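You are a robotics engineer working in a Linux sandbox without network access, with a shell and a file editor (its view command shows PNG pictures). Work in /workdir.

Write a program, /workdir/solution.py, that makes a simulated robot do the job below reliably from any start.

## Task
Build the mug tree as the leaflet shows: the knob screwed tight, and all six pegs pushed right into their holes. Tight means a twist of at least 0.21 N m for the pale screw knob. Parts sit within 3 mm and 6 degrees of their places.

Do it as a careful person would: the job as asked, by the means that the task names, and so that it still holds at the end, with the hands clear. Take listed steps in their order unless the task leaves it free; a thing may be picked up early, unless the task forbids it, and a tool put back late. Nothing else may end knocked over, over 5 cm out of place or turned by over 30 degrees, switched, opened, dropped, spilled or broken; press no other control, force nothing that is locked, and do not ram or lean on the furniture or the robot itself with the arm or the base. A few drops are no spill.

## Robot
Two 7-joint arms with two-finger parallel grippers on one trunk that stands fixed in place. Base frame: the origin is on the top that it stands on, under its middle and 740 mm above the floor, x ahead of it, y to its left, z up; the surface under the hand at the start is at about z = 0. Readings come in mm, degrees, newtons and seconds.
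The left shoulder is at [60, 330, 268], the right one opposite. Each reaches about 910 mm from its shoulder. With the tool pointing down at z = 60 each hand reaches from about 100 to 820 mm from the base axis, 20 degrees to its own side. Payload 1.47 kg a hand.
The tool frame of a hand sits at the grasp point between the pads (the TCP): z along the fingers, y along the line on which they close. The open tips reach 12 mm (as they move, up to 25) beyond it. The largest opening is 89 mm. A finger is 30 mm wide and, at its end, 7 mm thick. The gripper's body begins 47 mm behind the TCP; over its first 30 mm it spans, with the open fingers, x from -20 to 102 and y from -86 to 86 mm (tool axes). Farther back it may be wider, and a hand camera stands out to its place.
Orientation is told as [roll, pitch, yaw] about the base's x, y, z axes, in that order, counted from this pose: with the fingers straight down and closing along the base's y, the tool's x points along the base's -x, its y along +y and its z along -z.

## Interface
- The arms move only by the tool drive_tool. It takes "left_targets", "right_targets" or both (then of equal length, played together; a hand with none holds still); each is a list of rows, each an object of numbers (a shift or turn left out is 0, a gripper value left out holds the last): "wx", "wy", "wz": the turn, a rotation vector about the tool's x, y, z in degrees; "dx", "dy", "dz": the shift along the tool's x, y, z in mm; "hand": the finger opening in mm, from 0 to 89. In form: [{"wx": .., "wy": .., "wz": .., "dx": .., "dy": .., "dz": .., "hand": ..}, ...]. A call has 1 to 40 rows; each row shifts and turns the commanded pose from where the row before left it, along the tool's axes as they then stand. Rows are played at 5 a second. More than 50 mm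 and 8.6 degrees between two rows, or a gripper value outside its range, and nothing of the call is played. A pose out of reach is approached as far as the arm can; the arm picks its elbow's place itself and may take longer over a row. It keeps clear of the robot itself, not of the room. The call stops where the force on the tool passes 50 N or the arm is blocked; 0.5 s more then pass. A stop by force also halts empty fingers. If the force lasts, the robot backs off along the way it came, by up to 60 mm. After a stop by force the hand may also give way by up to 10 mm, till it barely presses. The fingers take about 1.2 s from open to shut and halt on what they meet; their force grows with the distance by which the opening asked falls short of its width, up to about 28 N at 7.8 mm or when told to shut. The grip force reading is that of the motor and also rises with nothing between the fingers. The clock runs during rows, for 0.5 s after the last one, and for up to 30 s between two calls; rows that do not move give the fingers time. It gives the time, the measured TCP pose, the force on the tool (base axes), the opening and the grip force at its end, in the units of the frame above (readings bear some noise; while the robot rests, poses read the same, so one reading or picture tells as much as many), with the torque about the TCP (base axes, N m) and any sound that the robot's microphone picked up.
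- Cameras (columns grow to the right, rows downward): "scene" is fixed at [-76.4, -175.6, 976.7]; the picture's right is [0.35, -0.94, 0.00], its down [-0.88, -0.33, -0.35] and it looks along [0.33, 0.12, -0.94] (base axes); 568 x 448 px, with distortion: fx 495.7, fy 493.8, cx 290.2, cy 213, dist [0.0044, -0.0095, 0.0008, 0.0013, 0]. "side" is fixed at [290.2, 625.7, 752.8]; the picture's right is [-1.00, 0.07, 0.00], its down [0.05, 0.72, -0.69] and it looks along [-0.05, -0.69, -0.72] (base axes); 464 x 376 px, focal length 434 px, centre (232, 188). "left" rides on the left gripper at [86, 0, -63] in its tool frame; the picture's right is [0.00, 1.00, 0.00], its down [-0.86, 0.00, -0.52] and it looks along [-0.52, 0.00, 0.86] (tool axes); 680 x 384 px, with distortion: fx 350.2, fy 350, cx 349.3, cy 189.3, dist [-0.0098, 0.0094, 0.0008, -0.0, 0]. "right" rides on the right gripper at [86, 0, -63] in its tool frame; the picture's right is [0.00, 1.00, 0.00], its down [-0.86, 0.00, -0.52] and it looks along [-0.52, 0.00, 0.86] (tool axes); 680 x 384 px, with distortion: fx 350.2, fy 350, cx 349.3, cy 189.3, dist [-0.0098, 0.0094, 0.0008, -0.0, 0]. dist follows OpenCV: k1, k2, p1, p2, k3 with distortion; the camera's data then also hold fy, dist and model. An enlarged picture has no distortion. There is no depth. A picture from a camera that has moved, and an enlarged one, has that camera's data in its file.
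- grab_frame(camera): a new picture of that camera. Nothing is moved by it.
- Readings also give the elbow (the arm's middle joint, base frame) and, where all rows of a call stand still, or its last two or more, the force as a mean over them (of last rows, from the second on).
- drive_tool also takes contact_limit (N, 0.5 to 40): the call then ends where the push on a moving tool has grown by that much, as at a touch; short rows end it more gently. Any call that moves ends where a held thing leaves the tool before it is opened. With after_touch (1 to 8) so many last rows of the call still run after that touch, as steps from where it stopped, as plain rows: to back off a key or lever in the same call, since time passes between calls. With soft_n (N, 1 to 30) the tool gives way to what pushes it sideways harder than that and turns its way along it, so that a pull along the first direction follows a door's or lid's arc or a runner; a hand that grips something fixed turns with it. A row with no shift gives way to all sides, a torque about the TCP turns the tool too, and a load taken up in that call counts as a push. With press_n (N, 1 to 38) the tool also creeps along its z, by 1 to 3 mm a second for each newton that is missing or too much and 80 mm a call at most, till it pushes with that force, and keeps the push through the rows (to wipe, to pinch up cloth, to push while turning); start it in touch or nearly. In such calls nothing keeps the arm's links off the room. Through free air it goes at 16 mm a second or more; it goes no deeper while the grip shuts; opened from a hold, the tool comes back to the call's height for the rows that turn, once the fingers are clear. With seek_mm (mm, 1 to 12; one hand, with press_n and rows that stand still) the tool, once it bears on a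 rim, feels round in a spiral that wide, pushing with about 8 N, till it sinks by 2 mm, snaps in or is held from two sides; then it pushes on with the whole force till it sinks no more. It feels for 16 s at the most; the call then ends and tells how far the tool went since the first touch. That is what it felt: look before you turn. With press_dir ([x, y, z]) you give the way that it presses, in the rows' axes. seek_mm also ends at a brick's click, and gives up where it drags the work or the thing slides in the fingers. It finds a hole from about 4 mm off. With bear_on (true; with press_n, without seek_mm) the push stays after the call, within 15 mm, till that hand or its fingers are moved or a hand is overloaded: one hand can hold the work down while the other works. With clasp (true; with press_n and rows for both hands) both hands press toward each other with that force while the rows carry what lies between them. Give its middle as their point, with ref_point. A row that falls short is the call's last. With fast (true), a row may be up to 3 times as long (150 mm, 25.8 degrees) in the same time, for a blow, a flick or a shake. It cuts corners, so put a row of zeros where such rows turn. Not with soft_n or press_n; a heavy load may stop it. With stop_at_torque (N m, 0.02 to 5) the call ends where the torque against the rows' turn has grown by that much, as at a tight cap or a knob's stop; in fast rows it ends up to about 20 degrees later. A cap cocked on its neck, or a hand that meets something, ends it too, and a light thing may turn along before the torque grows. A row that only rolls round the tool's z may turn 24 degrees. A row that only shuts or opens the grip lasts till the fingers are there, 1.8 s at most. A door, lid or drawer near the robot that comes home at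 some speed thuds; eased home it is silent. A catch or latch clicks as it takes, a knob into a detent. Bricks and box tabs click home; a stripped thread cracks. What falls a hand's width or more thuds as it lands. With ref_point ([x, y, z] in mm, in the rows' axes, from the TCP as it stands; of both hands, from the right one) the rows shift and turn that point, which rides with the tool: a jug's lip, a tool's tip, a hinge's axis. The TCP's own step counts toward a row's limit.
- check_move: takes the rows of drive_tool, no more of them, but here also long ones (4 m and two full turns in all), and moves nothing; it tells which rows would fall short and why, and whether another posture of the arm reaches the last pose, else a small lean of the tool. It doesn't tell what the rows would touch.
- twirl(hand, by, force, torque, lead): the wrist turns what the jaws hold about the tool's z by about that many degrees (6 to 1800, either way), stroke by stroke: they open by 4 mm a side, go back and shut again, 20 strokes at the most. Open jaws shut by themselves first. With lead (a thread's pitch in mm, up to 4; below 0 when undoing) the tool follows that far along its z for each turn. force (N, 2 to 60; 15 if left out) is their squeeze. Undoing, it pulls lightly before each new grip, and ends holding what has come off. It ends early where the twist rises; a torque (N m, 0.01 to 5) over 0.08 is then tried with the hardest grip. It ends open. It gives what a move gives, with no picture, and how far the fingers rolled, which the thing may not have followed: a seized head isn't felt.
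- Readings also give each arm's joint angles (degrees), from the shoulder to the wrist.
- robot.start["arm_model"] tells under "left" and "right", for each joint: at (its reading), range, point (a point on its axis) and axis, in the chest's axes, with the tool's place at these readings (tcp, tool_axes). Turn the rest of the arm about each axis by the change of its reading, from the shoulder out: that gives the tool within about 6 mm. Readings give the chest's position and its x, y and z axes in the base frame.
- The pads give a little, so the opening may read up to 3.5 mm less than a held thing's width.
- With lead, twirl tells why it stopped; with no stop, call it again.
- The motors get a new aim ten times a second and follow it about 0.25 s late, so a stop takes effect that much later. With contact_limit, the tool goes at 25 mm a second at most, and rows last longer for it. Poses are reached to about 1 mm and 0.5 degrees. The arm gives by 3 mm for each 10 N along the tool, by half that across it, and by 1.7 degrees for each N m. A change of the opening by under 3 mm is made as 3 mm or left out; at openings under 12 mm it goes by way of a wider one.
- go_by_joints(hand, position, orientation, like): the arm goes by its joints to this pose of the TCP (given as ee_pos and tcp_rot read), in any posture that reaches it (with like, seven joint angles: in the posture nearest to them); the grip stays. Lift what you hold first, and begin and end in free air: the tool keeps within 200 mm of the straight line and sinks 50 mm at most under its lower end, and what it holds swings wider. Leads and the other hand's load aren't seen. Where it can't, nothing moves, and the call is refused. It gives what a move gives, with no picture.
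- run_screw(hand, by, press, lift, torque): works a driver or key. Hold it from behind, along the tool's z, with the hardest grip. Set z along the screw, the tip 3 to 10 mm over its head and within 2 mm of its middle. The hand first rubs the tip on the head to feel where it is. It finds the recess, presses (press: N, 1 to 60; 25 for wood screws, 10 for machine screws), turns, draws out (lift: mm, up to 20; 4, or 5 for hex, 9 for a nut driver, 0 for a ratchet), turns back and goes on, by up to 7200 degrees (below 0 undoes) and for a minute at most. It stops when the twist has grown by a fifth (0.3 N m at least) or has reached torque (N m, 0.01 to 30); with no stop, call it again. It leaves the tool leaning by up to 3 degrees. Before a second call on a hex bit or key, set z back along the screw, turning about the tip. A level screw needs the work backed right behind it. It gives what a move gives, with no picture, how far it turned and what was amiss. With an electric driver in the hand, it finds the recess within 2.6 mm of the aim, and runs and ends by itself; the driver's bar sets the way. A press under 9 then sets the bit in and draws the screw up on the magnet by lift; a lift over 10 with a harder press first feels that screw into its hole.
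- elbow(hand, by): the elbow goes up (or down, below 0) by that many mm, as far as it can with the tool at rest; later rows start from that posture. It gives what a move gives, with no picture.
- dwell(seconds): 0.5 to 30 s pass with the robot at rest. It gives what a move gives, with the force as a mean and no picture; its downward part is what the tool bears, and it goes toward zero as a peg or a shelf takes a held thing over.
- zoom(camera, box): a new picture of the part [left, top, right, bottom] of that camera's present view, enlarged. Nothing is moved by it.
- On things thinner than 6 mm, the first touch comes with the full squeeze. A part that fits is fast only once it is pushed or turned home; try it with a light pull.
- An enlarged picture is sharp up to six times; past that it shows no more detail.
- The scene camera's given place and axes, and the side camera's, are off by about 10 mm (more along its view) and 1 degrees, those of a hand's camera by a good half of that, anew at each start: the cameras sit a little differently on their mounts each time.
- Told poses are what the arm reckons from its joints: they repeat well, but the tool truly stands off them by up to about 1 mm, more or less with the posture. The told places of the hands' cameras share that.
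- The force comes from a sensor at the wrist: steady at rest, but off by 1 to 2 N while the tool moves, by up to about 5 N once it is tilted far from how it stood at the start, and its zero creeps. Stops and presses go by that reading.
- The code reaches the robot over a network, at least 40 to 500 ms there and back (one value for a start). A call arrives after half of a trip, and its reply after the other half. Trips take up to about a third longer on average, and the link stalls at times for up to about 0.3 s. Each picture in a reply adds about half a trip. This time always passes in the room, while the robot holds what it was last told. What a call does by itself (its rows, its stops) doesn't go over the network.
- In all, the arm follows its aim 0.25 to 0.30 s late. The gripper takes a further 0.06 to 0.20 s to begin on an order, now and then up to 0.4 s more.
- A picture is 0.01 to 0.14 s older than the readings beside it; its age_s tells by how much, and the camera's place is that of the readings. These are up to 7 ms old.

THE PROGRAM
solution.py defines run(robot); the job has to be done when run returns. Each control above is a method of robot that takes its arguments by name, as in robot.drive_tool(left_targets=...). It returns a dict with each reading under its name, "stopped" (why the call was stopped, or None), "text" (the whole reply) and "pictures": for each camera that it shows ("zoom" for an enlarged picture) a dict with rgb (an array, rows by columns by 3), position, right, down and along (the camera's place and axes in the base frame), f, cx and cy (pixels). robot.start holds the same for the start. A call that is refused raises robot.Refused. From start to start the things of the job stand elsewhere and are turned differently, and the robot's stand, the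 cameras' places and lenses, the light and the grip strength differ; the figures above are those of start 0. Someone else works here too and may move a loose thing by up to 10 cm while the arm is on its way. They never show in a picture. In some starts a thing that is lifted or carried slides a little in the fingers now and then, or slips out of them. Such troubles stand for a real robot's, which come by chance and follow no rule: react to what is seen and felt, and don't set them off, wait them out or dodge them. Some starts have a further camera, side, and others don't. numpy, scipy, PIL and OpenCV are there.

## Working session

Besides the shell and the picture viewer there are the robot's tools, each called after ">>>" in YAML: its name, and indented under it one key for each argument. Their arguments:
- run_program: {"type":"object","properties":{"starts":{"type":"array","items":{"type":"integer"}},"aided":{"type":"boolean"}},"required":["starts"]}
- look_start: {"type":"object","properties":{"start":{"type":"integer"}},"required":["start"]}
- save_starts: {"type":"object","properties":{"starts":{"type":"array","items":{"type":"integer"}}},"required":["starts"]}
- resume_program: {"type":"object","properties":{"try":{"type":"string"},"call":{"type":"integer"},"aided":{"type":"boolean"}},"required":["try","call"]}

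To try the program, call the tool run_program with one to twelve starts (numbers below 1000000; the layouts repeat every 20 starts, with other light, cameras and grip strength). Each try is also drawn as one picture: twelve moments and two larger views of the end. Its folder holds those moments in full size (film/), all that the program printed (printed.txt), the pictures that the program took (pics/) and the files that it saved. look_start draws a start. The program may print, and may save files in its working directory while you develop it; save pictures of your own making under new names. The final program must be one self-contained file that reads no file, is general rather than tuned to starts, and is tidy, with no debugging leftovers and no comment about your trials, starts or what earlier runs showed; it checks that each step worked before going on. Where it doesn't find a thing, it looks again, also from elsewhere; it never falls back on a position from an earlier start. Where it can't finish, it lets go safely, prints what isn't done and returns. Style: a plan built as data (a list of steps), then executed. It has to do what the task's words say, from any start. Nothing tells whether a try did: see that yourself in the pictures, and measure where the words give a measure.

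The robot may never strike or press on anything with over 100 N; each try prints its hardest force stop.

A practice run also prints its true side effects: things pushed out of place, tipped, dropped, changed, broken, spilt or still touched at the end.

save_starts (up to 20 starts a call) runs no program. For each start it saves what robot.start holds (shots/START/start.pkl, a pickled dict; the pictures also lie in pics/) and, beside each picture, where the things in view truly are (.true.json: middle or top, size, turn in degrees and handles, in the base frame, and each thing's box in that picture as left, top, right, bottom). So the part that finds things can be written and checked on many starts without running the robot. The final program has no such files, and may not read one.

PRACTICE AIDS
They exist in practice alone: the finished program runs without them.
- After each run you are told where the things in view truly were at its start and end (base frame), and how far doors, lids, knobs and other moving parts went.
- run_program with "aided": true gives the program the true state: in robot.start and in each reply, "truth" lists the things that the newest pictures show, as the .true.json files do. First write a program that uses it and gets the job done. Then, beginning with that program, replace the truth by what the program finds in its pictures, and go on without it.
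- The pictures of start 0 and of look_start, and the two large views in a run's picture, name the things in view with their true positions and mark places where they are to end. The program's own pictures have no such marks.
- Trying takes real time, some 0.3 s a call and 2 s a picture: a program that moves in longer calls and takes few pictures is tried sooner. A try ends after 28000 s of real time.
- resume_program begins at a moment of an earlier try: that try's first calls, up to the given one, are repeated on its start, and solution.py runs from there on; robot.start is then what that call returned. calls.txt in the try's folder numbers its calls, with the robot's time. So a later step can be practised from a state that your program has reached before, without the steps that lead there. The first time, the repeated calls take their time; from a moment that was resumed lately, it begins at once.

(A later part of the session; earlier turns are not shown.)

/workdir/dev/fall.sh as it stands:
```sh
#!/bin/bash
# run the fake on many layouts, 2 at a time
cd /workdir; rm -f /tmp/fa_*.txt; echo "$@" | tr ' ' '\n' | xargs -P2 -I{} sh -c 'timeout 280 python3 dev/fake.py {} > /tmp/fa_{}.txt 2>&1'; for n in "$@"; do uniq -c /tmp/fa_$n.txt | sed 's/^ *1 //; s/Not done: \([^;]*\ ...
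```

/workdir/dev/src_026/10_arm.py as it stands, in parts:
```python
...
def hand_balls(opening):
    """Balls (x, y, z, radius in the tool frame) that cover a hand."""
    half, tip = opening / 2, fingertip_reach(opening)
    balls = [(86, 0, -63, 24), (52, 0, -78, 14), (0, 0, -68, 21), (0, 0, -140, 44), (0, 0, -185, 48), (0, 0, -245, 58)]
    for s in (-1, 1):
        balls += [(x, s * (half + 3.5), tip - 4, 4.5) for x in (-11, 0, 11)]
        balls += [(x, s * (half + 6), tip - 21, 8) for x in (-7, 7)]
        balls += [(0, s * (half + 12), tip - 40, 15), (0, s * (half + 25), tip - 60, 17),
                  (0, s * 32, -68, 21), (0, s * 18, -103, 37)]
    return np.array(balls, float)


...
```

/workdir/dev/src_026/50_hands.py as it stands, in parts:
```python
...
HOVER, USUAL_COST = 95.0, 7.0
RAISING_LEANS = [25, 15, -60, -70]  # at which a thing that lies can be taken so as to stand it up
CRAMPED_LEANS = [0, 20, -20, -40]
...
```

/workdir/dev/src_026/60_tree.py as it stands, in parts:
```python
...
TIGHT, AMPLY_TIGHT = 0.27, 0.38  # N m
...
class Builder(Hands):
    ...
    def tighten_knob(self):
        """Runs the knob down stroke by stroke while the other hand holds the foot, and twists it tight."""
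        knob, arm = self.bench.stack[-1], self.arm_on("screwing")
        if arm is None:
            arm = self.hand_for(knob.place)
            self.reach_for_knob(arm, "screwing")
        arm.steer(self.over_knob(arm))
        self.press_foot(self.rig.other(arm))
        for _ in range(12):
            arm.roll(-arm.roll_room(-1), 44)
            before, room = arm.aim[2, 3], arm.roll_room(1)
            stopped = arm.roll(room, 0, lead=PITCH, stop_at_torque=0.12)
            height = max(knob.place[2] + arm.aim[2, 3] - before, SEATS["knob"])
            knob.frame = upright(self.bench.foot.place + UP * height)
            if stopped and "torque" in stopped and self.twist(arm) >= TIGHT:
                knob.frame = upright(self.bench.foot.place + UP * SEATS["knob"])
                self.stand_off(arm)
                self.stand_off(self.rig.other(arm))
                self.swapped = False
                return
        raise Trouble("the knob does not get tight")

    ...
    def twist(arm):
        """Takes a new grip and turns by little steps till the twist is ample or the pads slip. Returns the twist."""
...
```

View /workdir/dev/m.png

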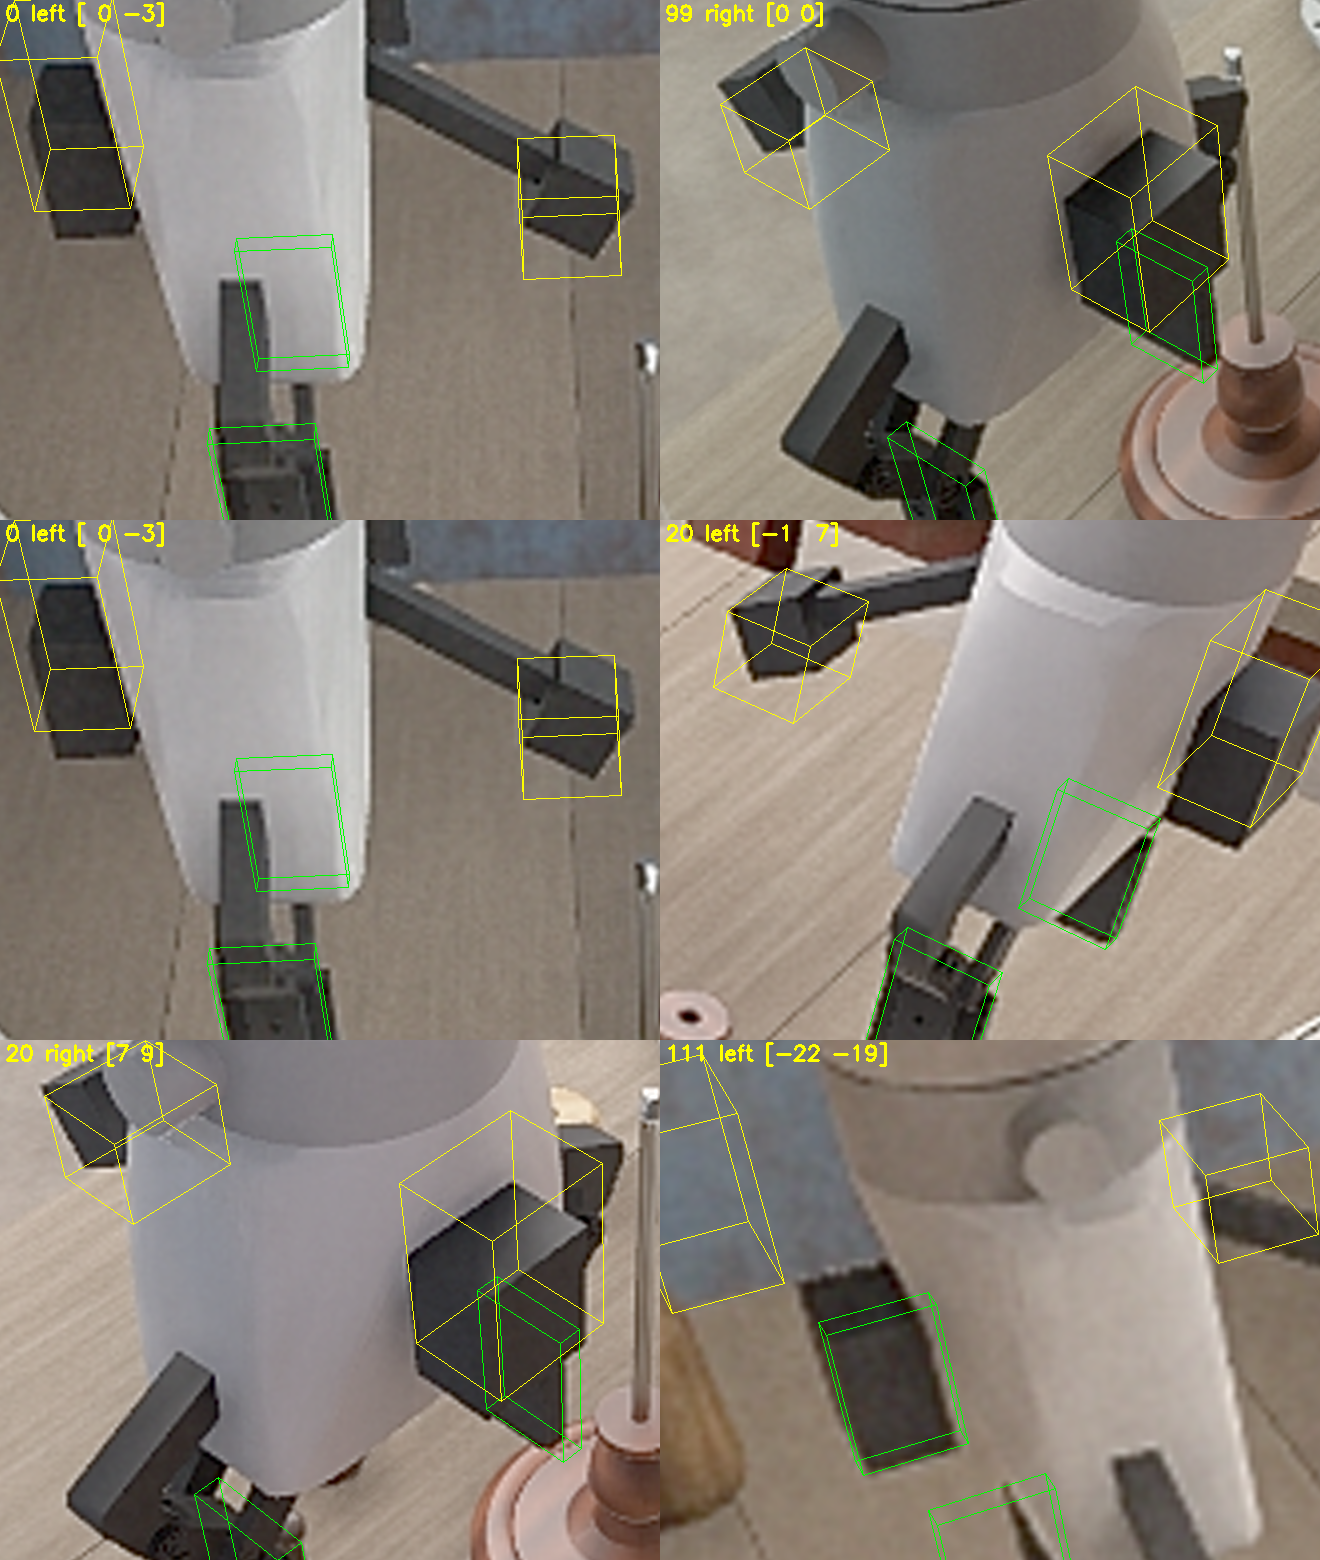

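```bash
cd /workdir && python3 - <<'E'
import sys; sys.path.insert(0,'dev'); from ed import *
sub('src/10_arm.py','''    balls = [(86, 0, -63, 24), (52, 0, -78, 14), (0, 0, -68, 21), (0, 0, -140, 44), (0, 0, -185, 48), (0, 0, -245, 58)]
''','''    balls = [(87, 0, -68, 24), (54, 0, -96, 16), (0, 0, -68, 21), (0, 0, -140, 44), (0, 0, -185, 48), (0, 0, -245, 58),
             (-42, 0, -95, 18), (-42, 0, -109, 18)]
''')
sub('src/50_hands.py','[25, 15, -60, -70]','[25, 15, -58, -66]')
E
python3 dev/t53.py "((-54,-30),(-15,15),(-120,-84))" "((76,104),(-12,12),(-85,-65))" 20l 20r 99r 7l 107l 0l; (timeout 570 dev/fall.sh 0 1 2 3 4 5 6 7 8 9)
```

```text
== layout 0 
   [32, 72, 109, 158, 194, 297, 398, 455, 509, 563, 612, 666, 719, 730] calls 447 pics 95 gap (5.5, 'right ball19 [ 132. -109.    7.] table t=174') j3 88 err 0.1 rolls [90, 90, 45, 90, 88, 88] cpu 120
== layout 1 
   [32, 70, 111, 149, 184, 223, 325, 376, 426, 479, 526, 579, 631, 640] calls 402 pics 87 gap (4.1, 'right ball14 [375. -91. 313.] balls t=628') j3 64 err 0.1 rolls [89, 88, 88, 90, 89, 89] cpu 82
== layout 2 
   [30, 68, 106, 144, 179, 220, 321, 380, 438, 491, 540, 590, 643, 652] calls 405 pics 87 gap (5.5, 'left ball10 [449.  57.   7.] table t=158') j3 56 err 0.1 rolls [90, 90, 89, 70, 90, 90] cpu 82
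== layout 3 
   [30, 69, 107, 157, 191, 233, 334, 383, 436, 489, 537, 590, 640, 649] calls 408 pics 89 gap (4.5, 'right ball14 [336. -62. 312.] balls t=587') j3 88 err 0.2 rolls [90, 90, 90, 90, 90, 70] cpu 87
== layout 4 
   [30, 68, 106, 141, 173, 245, 350, 401, 452, 508, 548, 601, 653, 662] calls 407 pics 88 gap (4.8, 'right ball14 [233. -92. 110.] cyl t=374') j3 95 err 0.1 rolls [70, 90, 45, 90, 90, 90] cpu 93
== layout 5 
   [32, 72, 110, 146, 207, 279, 379, 430, 479, 529, 580, 634, 685, 694] calls 431 pics 93 gap (5.5, 'left ball8 [190. 213.   7.] table t=186') j3 80 err 0.2 rolls [89, 89, 90, 89, 90, 90] cpu 108
== layout 6 
   [28, 68, 105, 158, 193, 268, 368, 419, 472, 524, 569, 624, 677, 688] calls 428 pics 92 gap (5.5, 'right ball17 [ 484. -211.    7.] table t=172') j3 123 err 0.1 rolls [88, 90, 90, 70, 70, 70] cpu 11
== layout 7 
lower peg 1: the right arm finds no way
   [32, 72, 111, 159, 192, 235, 334, 392, 447, 503, 544, 597, 653, 665] calls 399 pics 87 gap (-3.6, 'left ball39 [629. 273. 316.] leaf t=80') j3 122 err 0.1 rolls [89, 90, 70, 70, 70, 70] cpu 76
== layout 8 
   SHORT left [ 96.5 -18.4 -29.5 158.   31.3  -8.6 -39.1] [[4.9]]
   [30, 69, 108, 145, 178, 251, 352, 404, 453, 507, 543, 598, 642, 653] calls 403 pics 88 gap (4.4, 'right ball14 [ 309. -208.  110.] cyl t=482') j3 128 err 0.2 rolls [90, 90, 88, 90, 88, 89] cpu 77
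== layout 9 
   [32, 71, 109, 146, 181, 251, 353, 403, 460, 515, 567, 621, 674, 685] calls 421 pics 90 gap (4.6, 'right ball23 [ 235. -281.  110.] cyl t=490') j3 103 err 0.1 rolls [70, 90, 90, 90, 90, 90] cpu 76
```

View /workdir/dev/m.png

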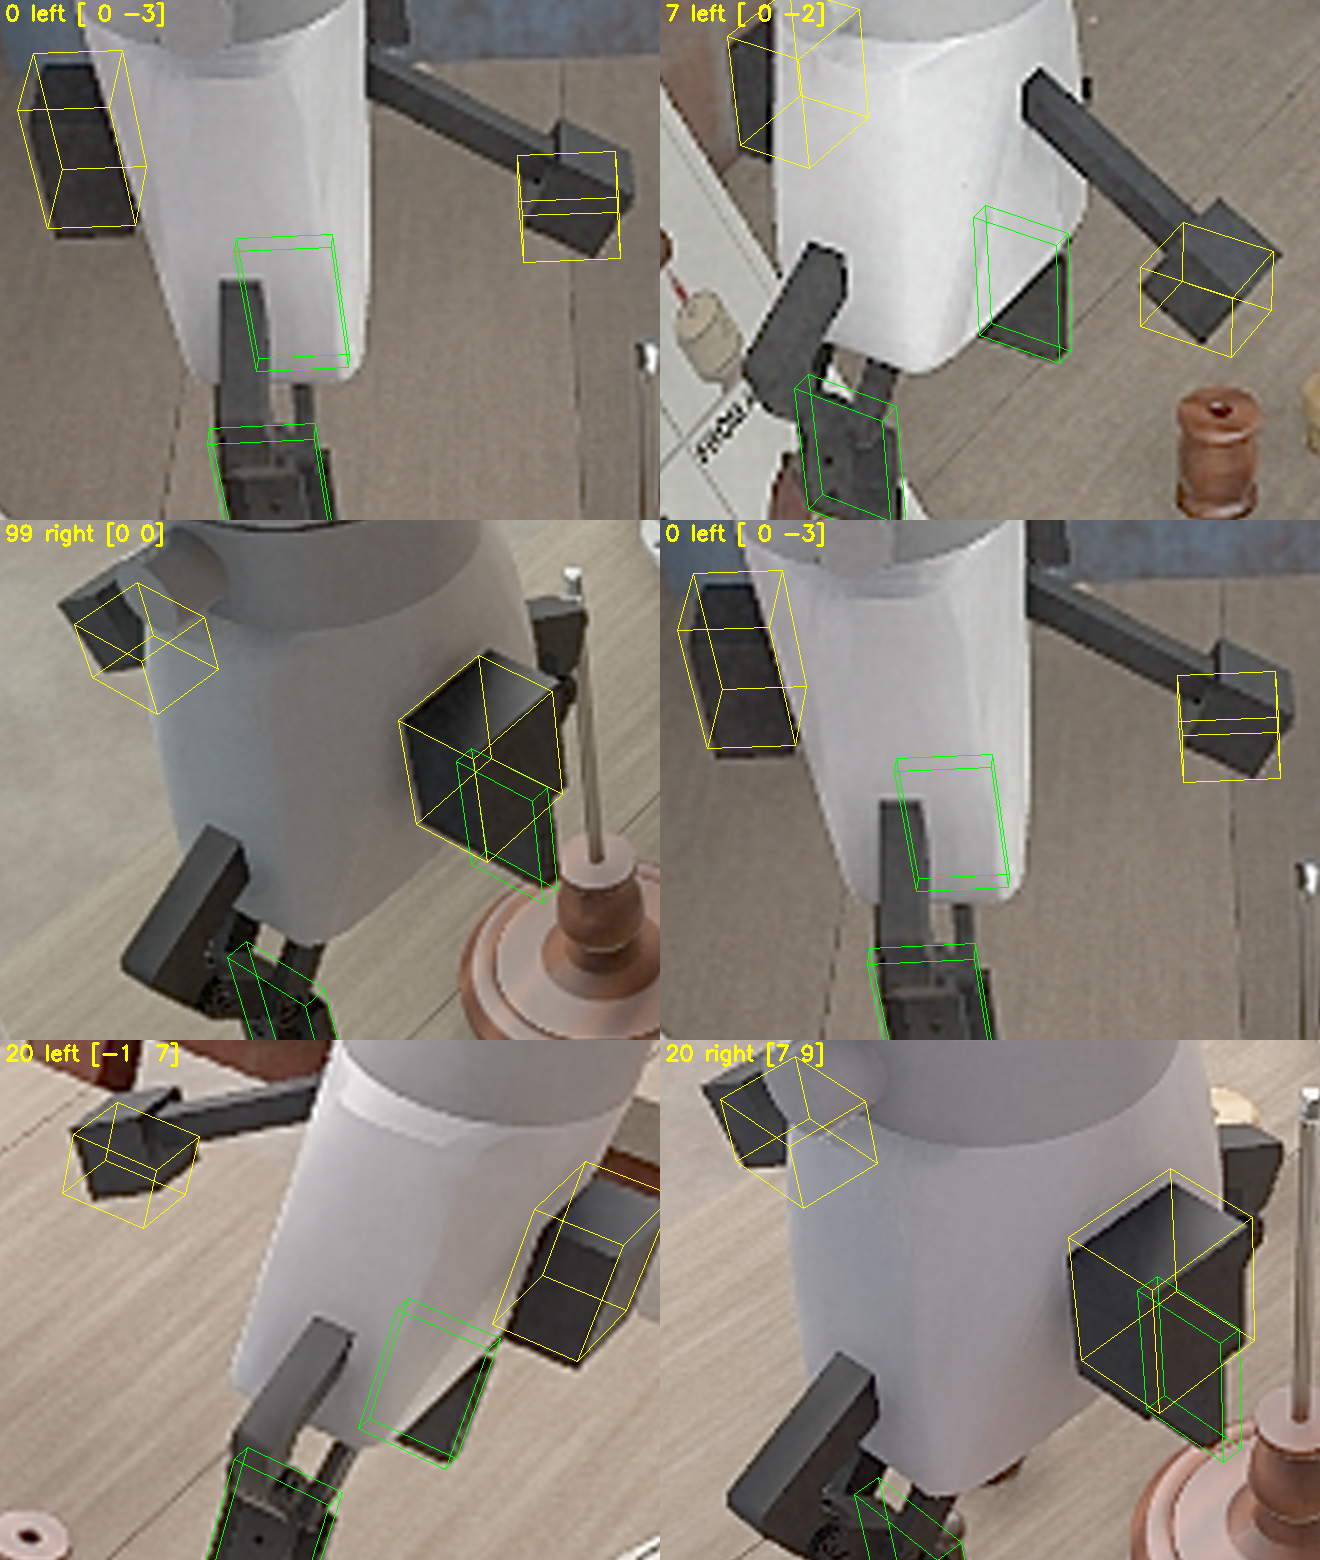

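```bash
cd /workdir && (timeout 575 dev/fall.sh 10 11 12 13 14 15 16 17 18 19)
```

```text
== layout 10 
   [32, 70, 108, 147, 182, 251, 352, 411, 467, 524, 560, 616, 660, 672] calls 412 pics 88 gap (5.5, 'left ball17 [440. 240.   7.] table t=162') j3 93 err 0.2 rolls [90, 90, 90, 88, 90, 89] cpu 77
== layout 11 
   [30, 69, 108, 146, 245, 286, 388, 436, 487, 541, 596, 650, 704, 715] calls 433 pics 93 gap (5.5, 'right ball17 [283. 200.   7.] table t=225') j3 91 err 0.2 rolls [90, 90, 90, 89, 90, 88] cpu 97
== layout 12 
   [30, 69, 108, 155, 188, 227, 328, 381, 433, 489, 538, 590, 643, 652] calls 409 pics 89 gap (4.1, 'right ball14 [245. -47. 313.] balls t=535') j3 53 err 0.1 rolls [90, 89, 90, 88, 89, 89] cpu 71
== layout 13 
   [31, 72, 110, 147, 181, 220, 322, 374, 424, 475, 512, 563, 620, 633] calls 388 pics 85 gap (5.0, 'right ball14 [194. -59. 110.] cyl t=349') j3 112 err 0.1 rolls [90, 88, 88, 70, 90, 90] cpu 67
== layout 14 
   [28, 67, 106, 142, 176, 273, 372, 427, 482, 537, 584, 638, 694, 709] calls 434 pics 93 gap (4.5, 'right ball14 [ 154. -109.  110.] cyl t=511') j3 80 err 0.2 rolls [90, 90, 70, 70, 88, 90] cpu 90
== layout 15 
   [32, 71, 110, 160, 197, 240, 341, 392, 448, 500, 533, 582, 637, 646] calls 400 pics 87 gap (5.5, 'right ball8 [295. 322.   7.] table t=176') j3 66 err 0.1 rolls [90, 89, 88, 90, 90, 89] cpu 69
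== layout 16 
   [30, 68, 108, 144, 178, 219, 318, 368, 415, 469, 506, 556, 610, 619] calls 387 pics 85 gap (5.5, 'left ball10 [292. 325.   7.] table t=157') j3 81 err 0.1 rolls [90, 89, 89, 88, 90, 90] cpu 68
== layout 17 
   [28, 67, 105, 142, 177, 277, 375, 433, 488, 540, 588, 641, 693, 702] calls 437 pics 93 gap (4.2, 'right ball14 [ 305. -160.  313.] balls t=638') j3 64 err 0.1 rolls [90, 90, 90, 90, 88, 88] cpu 93
== layout 18 
   [30, 70, 107, 156, 189, 228, 331, 384, 439, 496, 533, 589, 639, 648] calls 400 pics 87 gap (5.5, 'left ball17 [356. 202.   7.] table t=169') j3 82 err 0.1 rolls [90, 90, 88, 88, 90, 88] cpu 69
== layout 19 
   [30, 69, 108, 144, 179, 218, 319, 373, 427, 480, 528, 581, 633, 643] calls 405 pics 87 gap (5.5, 'left ball10 [441. 244.   7.] table t=158') j3 54 err 0.1 rolls [90, 88, 89, 90, 90, 90] cpu 68
```

```bash
cd /workdir && cat src/25_find.py
```

```text
# ---------------------------------------------------------------- finding things

WORK_AREA = ((-90.0, -620.0), (720.0, 600.0))
BLOCK_TOP, SOCKET_FLOOR, SOCKET_PITCH = 28.0, 8.0, 48.0
LEAFLET_WIDTH, LEAFLET_HEIGHT, LEAFLET_RUN, LEAFLET_DEPTH = 420.0, 265.0, 134.0, 193.0
LEAFLET_FACE = np.array([(run, side * LEAFLET_WIDTH / 2, z) for side in (-1, 1)
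                         for run, z in ((0, 0), (LEAFLET_RUN, LEAFLET_HEIGHT))])


def grid(low, high, step):
    return np.array(list(itertools.product(*[np.arange(a, b + 1e-6, step) for a, b in zip(low, high)], [0.0])))


def table_tones(views):
    """The usual tones of the table in front of the robot, if these views of one camera show enough of it."""
    places = grid((120, -340), (460, 400), 10)
    tones = np.concatenate([view.sample(view.tones, view.project(places))[view.shows(places)] for view in views])
    return np.median(tones, 0) if len(tones) > 100 else None


def likeness(view, shape, R, places, floor=0.0):
    """How well a picture shows the shape, turned by R, at each place (0 to 1), and how much of it is in sight.

    What is less than `floor` up the shape's axis is taken as hidden.
    """
    profile = shape.profile[shape.profile[:, 1] >= floor]
    middle = places + R @ shape.middle
    sight = unit(middle - view.eye)
    side = unit(np.cross(sight, R[:, 2]))
    ways = heading(np.arange(0, 360, 22.5))
    ways = ways[:, :1] * side[:, None] + ways[:, 1:2] * np.cross(sight, side)[:, None]
    local = ways @ R
    r, z = np.moveaxis(profile[np.argmax(np.stack([norm(local[..., :2]), local[..., 2]], -1) @ profile.T, -1)], -1, 0)
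    rim = (r[..., None] * unit(local * [1, 1, 0]) + z[..., None] * UP) @ R.T + places[:, None]
    heights = np.tile(np.linspace(profile[0, 1], shape.height, 6)[1:-1], 2)
    flanks = side[:, None] * np.repeat([1, -1], 4)[:, None]
    spine = places[:, None] + heights[:, None] * R[:, 2]
    rim = np.concatenate([rim, spine + flanks * np.interp(heights, *profile.T[::-1])[:, None]], 1)
    core = np.concatenate([0.5 * (rim[:, :16] + middle[:, None]), spine], 1)
    step = np.concatenate([ways, flanks], 1) * max(3.0, shape.radius / 14)
    inner, outer, core = view.project(rim - step), view.project(rim + step), view.project(core)
    weight = np.ones(rim.shape[:2])
    weight[:, 16:] = np.clip(shape.height * norm(np.cross(sight, R[:, 2])) / shape.radius / 2 - 0.7, 0, 2)[:, None]
    shown = view.sample(view.clear, inner) * view.sample(view.clear, outer) * weight
    own = view.colours[shape.colour]
    score = view.sample(own, inner) * (0.4 + 0.6 * view.sample(own, core)) * (1 - view.sample(own, outer))
    return (score * shown).sum(1) / (shown.sum(1) + 1e-6), shown.sum(1) / weight.sum(1)


def standing(shape):
    """The frame of the shape as it stands over the origin; pegs stand in the sockets of their block."""
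    return pose(UP * SOCKET_FLOOR * (shape is PEG))


def lying(shape, yaw):
    """The frame of the shape as it lies with its middle over the origin and its x up."""
    R = np.c_[UP, heading(yaw - 90), heading(yaw)]
    return pose_with(shape.middle, UP * (7.8 if shape is PEG else shape.radius), R)


def restings(thing):
    """The thing in all the ways in which it might rest at its place."""
    shape = thing.shape
    frames = [standing(shape)] + [lying(shape, yaw) for yaw in range(0, 360, 15)]
    frames += [turned(rotation([180, 0, 0]), shape.middle)] if shape is HUB else []
    return [Thing(shape, shifted(frame, thing.middle * [1, 1, 0])) for frame in frames]


def evidence(views, shape, frame, places):
    """How well all the pictures agree that the shape rests like this at each place."""
    floor = BLOCK_TOP - SOCKET_FLOOR if shape is PEG and frame[2, 2] > 0.9 else 0.0
    scores, shown = np.array([likeness(view, shape, frame[:3, :3], places + frame[:3, 3], floor)
                              for view in views]).transpose(1, 0, 2)
    weights = np.clip(2 * shown - 0.6, 0, 1)
    return (scores * weights).sum(0) / (weights.sum(0) + 0.25)


def conviction(view, thing, agreement):
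    """How sure a view makes it that the thing is there: by how its edges agree and by its colour. Sure is over 1."""
    shown = view.silhouette(thing.shape, thing.frame) * view.clear
    return agreement + min(np.sum(shown * view.colours[thing.shape.colour]) / (shown.sum() + 50), 0.5)


def on_table(views, places, radius):
    """The share of bare wood in a ring round each place."""
    ring = places[:, None] + heading(np.arange(0, 360, 45.0)) * radius
    shown = np.array([view.shows(ring) for view in views])
    wood = np.array([view.sample(view.colours["table"], view.project(ring)) for view in views])
    return (wood * shown).sum((0, 2)) / (shown.sum((0, 2)) + 1e-6)


def candidates(views, shape, frames, places, most):
    """The places and ways of resting at which the shape shows best, as pairs of score and thing."""
    middles = places + apply(frames[0], shape.middle)
    hits = sum(view.sample(view.colours[shape.colour] * view.clear, view.project(middles)) for view in views)
    places = places[hits > 0.4 * np.maximum(sum(view.shows(middles) for view in views), 1)]
    if not len(places):
        return []
    scores = np.array([evidence(views, shape, frame, places) for frame in frames])
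    best, found = scores.max(0) * np.minimum(2.5 * on_table(views, places, shape.radius + 25), 1), []
    while len(found) < most and best.max() > 0.2:
        k = np.argmax(best)
        found.append((best[k], Thing(shape, shifted(frames[np.argmax(scores[:, k])], places[k]))))
        best[norm(places - places[k]) < max(1.5 * shape.radius, 22)] = 0
    return found


def settle(views, thing, reach=4.0, hiding=()):
    """The thing where its edges show it to rest, and how well they agree."""
    spread = (reach, reach, 0, 0, 0, 0) if thing.upright else (reach, reach, 0, 0, 0, 8)
    found = fit(views, [thing], spread, hiding=[*hiding, *socket(thing)], reach=reach, holes=False)
    return thing.moved(found.motion), found.agreement


def socket(thing):
    """The wood that hides the lower end of a peg that stands in its block."""
    stands = thing.shape is PEG and thing.upright
    return [Thing(Turned("block", "pale", [(12, 0), (12, BLOCK_TOP - SOCKET_FLOOR)]), thing.frame)] if stands else []


def find_parts(views, wanted, places, may_lie):
    """As many of each shape as are wanted and can be seen, each blot of colour taken for one thing only."""
    rated = []
    for shape, count in wanted.items():
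        ways = [[standing(shape)]]
        if shape in may_lie:
            ways.append([lying(shape, yaw) for yaw in range(0, 360, 10 if shape is PEG else 20)])
        for frames in ways:
            for score, thing in candidates(views, shape, frames, places, count + 3):
                thing, agreement = settle(views, thing)
                rated.append((0.6 * score + 0.4 * agreement, thing))
    in_block = [thing for _, thing in rated if socket(thing)]
    for k, (score, thing) in enumerate(rated):
        if thing in in_block:
            neighbours = sum(abs(norm(thing.place - other.place) - SOCKET_PITCH) < 4 for other in in_block)
            rated[k] = score + 0.1 * min(neighbours, 2), thing
    found = []
    for score, thing in sorted(rated, key=lambda pair: -pair[0]):
        alone = all(norm((thing.middle - other.middle)[:2]) > thing.shape.radius + other.shape.radius for other in found)
        if score > 0.42 and alone and sum(other.shape is thing.shape for other in found) < wanted[thing.shape]:
            found.append(thing)
    return found


def find_foot(views):
    rated = []
    for score, disc in candidates(views, DISC, [np.eye(4)], grid(*WORK_AREA, 7), 3):
        foot, agreement = settle(views, Thing(FOOT, disc.frame), 7.0)
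        rated.append((score + agreement, foot))
    score, foot = max(rated, key=lambda pair: pair[0], default=(0, None))
    return foot if score > 0.7 else None


def find_mallet(views, places):
    rated = candidates(views, MALLET_HEAD, [np.eye(4)], places, 1)
    return [Thing(MALLET, head.frame) for score, head in rated if score > 0.35]


def find_leaflet(views):
    """The frame of the leaflet's stand: at the middle of its front edge, x pointing away from the reader."""
    slope = unit([LEAFLET_RUN, 0, LEAFLET_HEIGHT])
    half = np.array([LEAFLET_WIDTH, np.hypot(LEAFLET_RUN, LEAFLET_HEIGHT)]) / 2
    border = np.array([point for s in np.linspace(-0.85, 0.85, 5) for end in (-1, 1) for point in ((s, end), (end, s))])
    papers = [cv2.morphologyEx(view.colours["paper"], cv2.MORPH_CLOSE, np.ones((9, 9))) for view in views]
    trials = [(yaw, grid((300, -200), (850, 750), 25)) for yaw in range(-75, 76, 7)]
    for margin in (25.0, 9.0):
        rated = []
        for yaw, places in trials:
            flat = [border * half + np.where(np.abs(border) == 1, border, 0) * way * margin for way in (-1, 1)]
            inner, outer = ((points[:, :1] * [0, 1, 0] + (points[:, 1:] + half[1]) * slope) @ rotation(UP * yaw).T
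                            + places[:, None] for points in flat)
            votes = 0
            for view, paper in zip(views, papers):
                a, b = view.project(inner), view.project(outer)
                votes += (view.sample(view.clear, a) * view.sample(view.clear, b)
                          * (view.sample(paper, a) * (1 - view.sample(paper, b)) - 0.3)).sum(1)
            rated.append((votes.max(), yaw, places[np.argmax(votes)]))
        votes, yaw, place = max(rated, key=lambda item: item[0])
        trials = [(yaw + turn, grid(place[:2] - 35, place[:2] + 35, 5)) for turn in range(-10, 11, 2)]
    return pose(place, rotation(UP * yaw)) if votes > 4 else None


def find_wall(views):
    """The brick wall behind the table, as the level unit vector toward it and its distance; or None."""
    points, votes = [], []
    for view in views:
        pixels = grid((4, 4), view.size - 5, 5)[:, :2]
        floor = view.on_plane(pixels)
        vote = np.minimum(view.sample(cv2.blur(view.colours["red"], (17, 17)), pixels), 0.7) - 0.35
        points.append(floor)
        votes.append(vote * view.sample(view.clear, pixels) * (norm(floor - view.eye) < 3000))
    points, votes = np.concatenate(points), np.concatenate(votes)
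    rated = []
    for way in heading(np.arange(-90, 91, 2.0)):
        beyond = np.cumsum(np.histogram(np.minimum(points @ way, 1499), 240, (300, 1500), weights=votes)[0][::-1])[::-1]
        rated.append((beyond.max(), way, 300 + 5.0 * np.argmax(beyond)))
    votes, way, distance = max(rated, key=lambda item: item[0])
    return (way, distance) if votes > 12 else None


def hole_yaw(views, hub, doubt=60.0):
    """The hub turned so that its holes lie on the dark spots that the pictures show, and how dark those are."""
    turns = np.arange(-60, 60, 1.5)
    angles = (turns[:, None] + HOLE_BEARINGS).ravel()
    around = heading(np.arange(0, 360, 45.0))
    inner, outer = (apply(hub.frame, [hole_rim(angle, around * scale) for angle in angles]) for scale in (0.5, 1.6))
    votes = 0
    for view in views:
        bright = np.ascontiguousarray(view.tones[..., 2])
        a, b = view.project(inner), view.project(outer)
        facing = np.sum(unit(view.eye - inner.mean(1)) * (heading(angles) @ hub.frame[:3, :3].T), 1)
        darker = np.clip(view.sample(bright, b) - view.sample(bright, a), -0.5, 0.7) * view.sample(view.clear, b)
        votes += ((np.median(darker, 1) + darker.mean(1)) / 2 * np.clip(5 * facing - 0.5, 0, 1)).reshape(-1, 3).sum(1)
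    smooth = sum(np.roll(votes, k) for k in range(-3, 4))
    best = np.argmax(np.where(np.abs(turns) <= doubt, smooth, -np.inf))
    return Thing(HUB, hub.frame @ upright(0, turns[best])), votes[best]


def measure_holes(view, hub, doubt=60.0, hiding=()):
    """The hub, whose place is known, turned exactly as the rims of its holes show; None if no hole shows."""
    hub, darkness = hole_yaw([view], hub, doubt)
    if darkness < 0.18:
        return None
    trials = [Thing(HUB, hub.frame @ upright(0, turn)) for turn in (-4, 0, 4)]
    fits = [(fit([view], [trial], (0.5, 0.5, 0.5, 0, 0, 2), trial.frame, hiding, 1.5), trial) for trial in trials]
    found, trial = max(fits, key=lambda pair: pair[0].agreement)
    return trial.moved(found.motion)
```

```bash
cd /workdir && python3 - <<'E'
import sys; sys.path.insert(0,'dev'); from ed import *
sub('src/60_tree.py','''            if stopped and "torque" in stopped and self.twist(arm) >= TIGHT:
''','''            twist = self.twist(arm) if stopped and "torque" in stopped else 0.0
            if twist >= TIGHT:
                print(f"The knob is tightened to {twist:.2f} N m.")
''')
E
dev/build.sh && awk 'length>125' solution.py; grep -n "truth\|open(\|pickle\|LOG" solution.py; dev/fall.sh 2; rm -rf dev/src_027; cp -r src dev/src_027; md5sum solution.py
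```

```text
== layout 2 
The knob is tightened to 0.29 N m.
   [30, 68, 106, 144, 179, 220, 321, 380, 438, 491, 540, 590, 643, 652] calls 405 pics 87 gap (5.5, 'left ball10 [449.  57.   7.] table t=158') j3 56 err 0.1 rolls [90, 90, 89, 70, 90, 90] cpu 67
2bba0ea5482367cd3e89d6353e399cb9  solution.py
```

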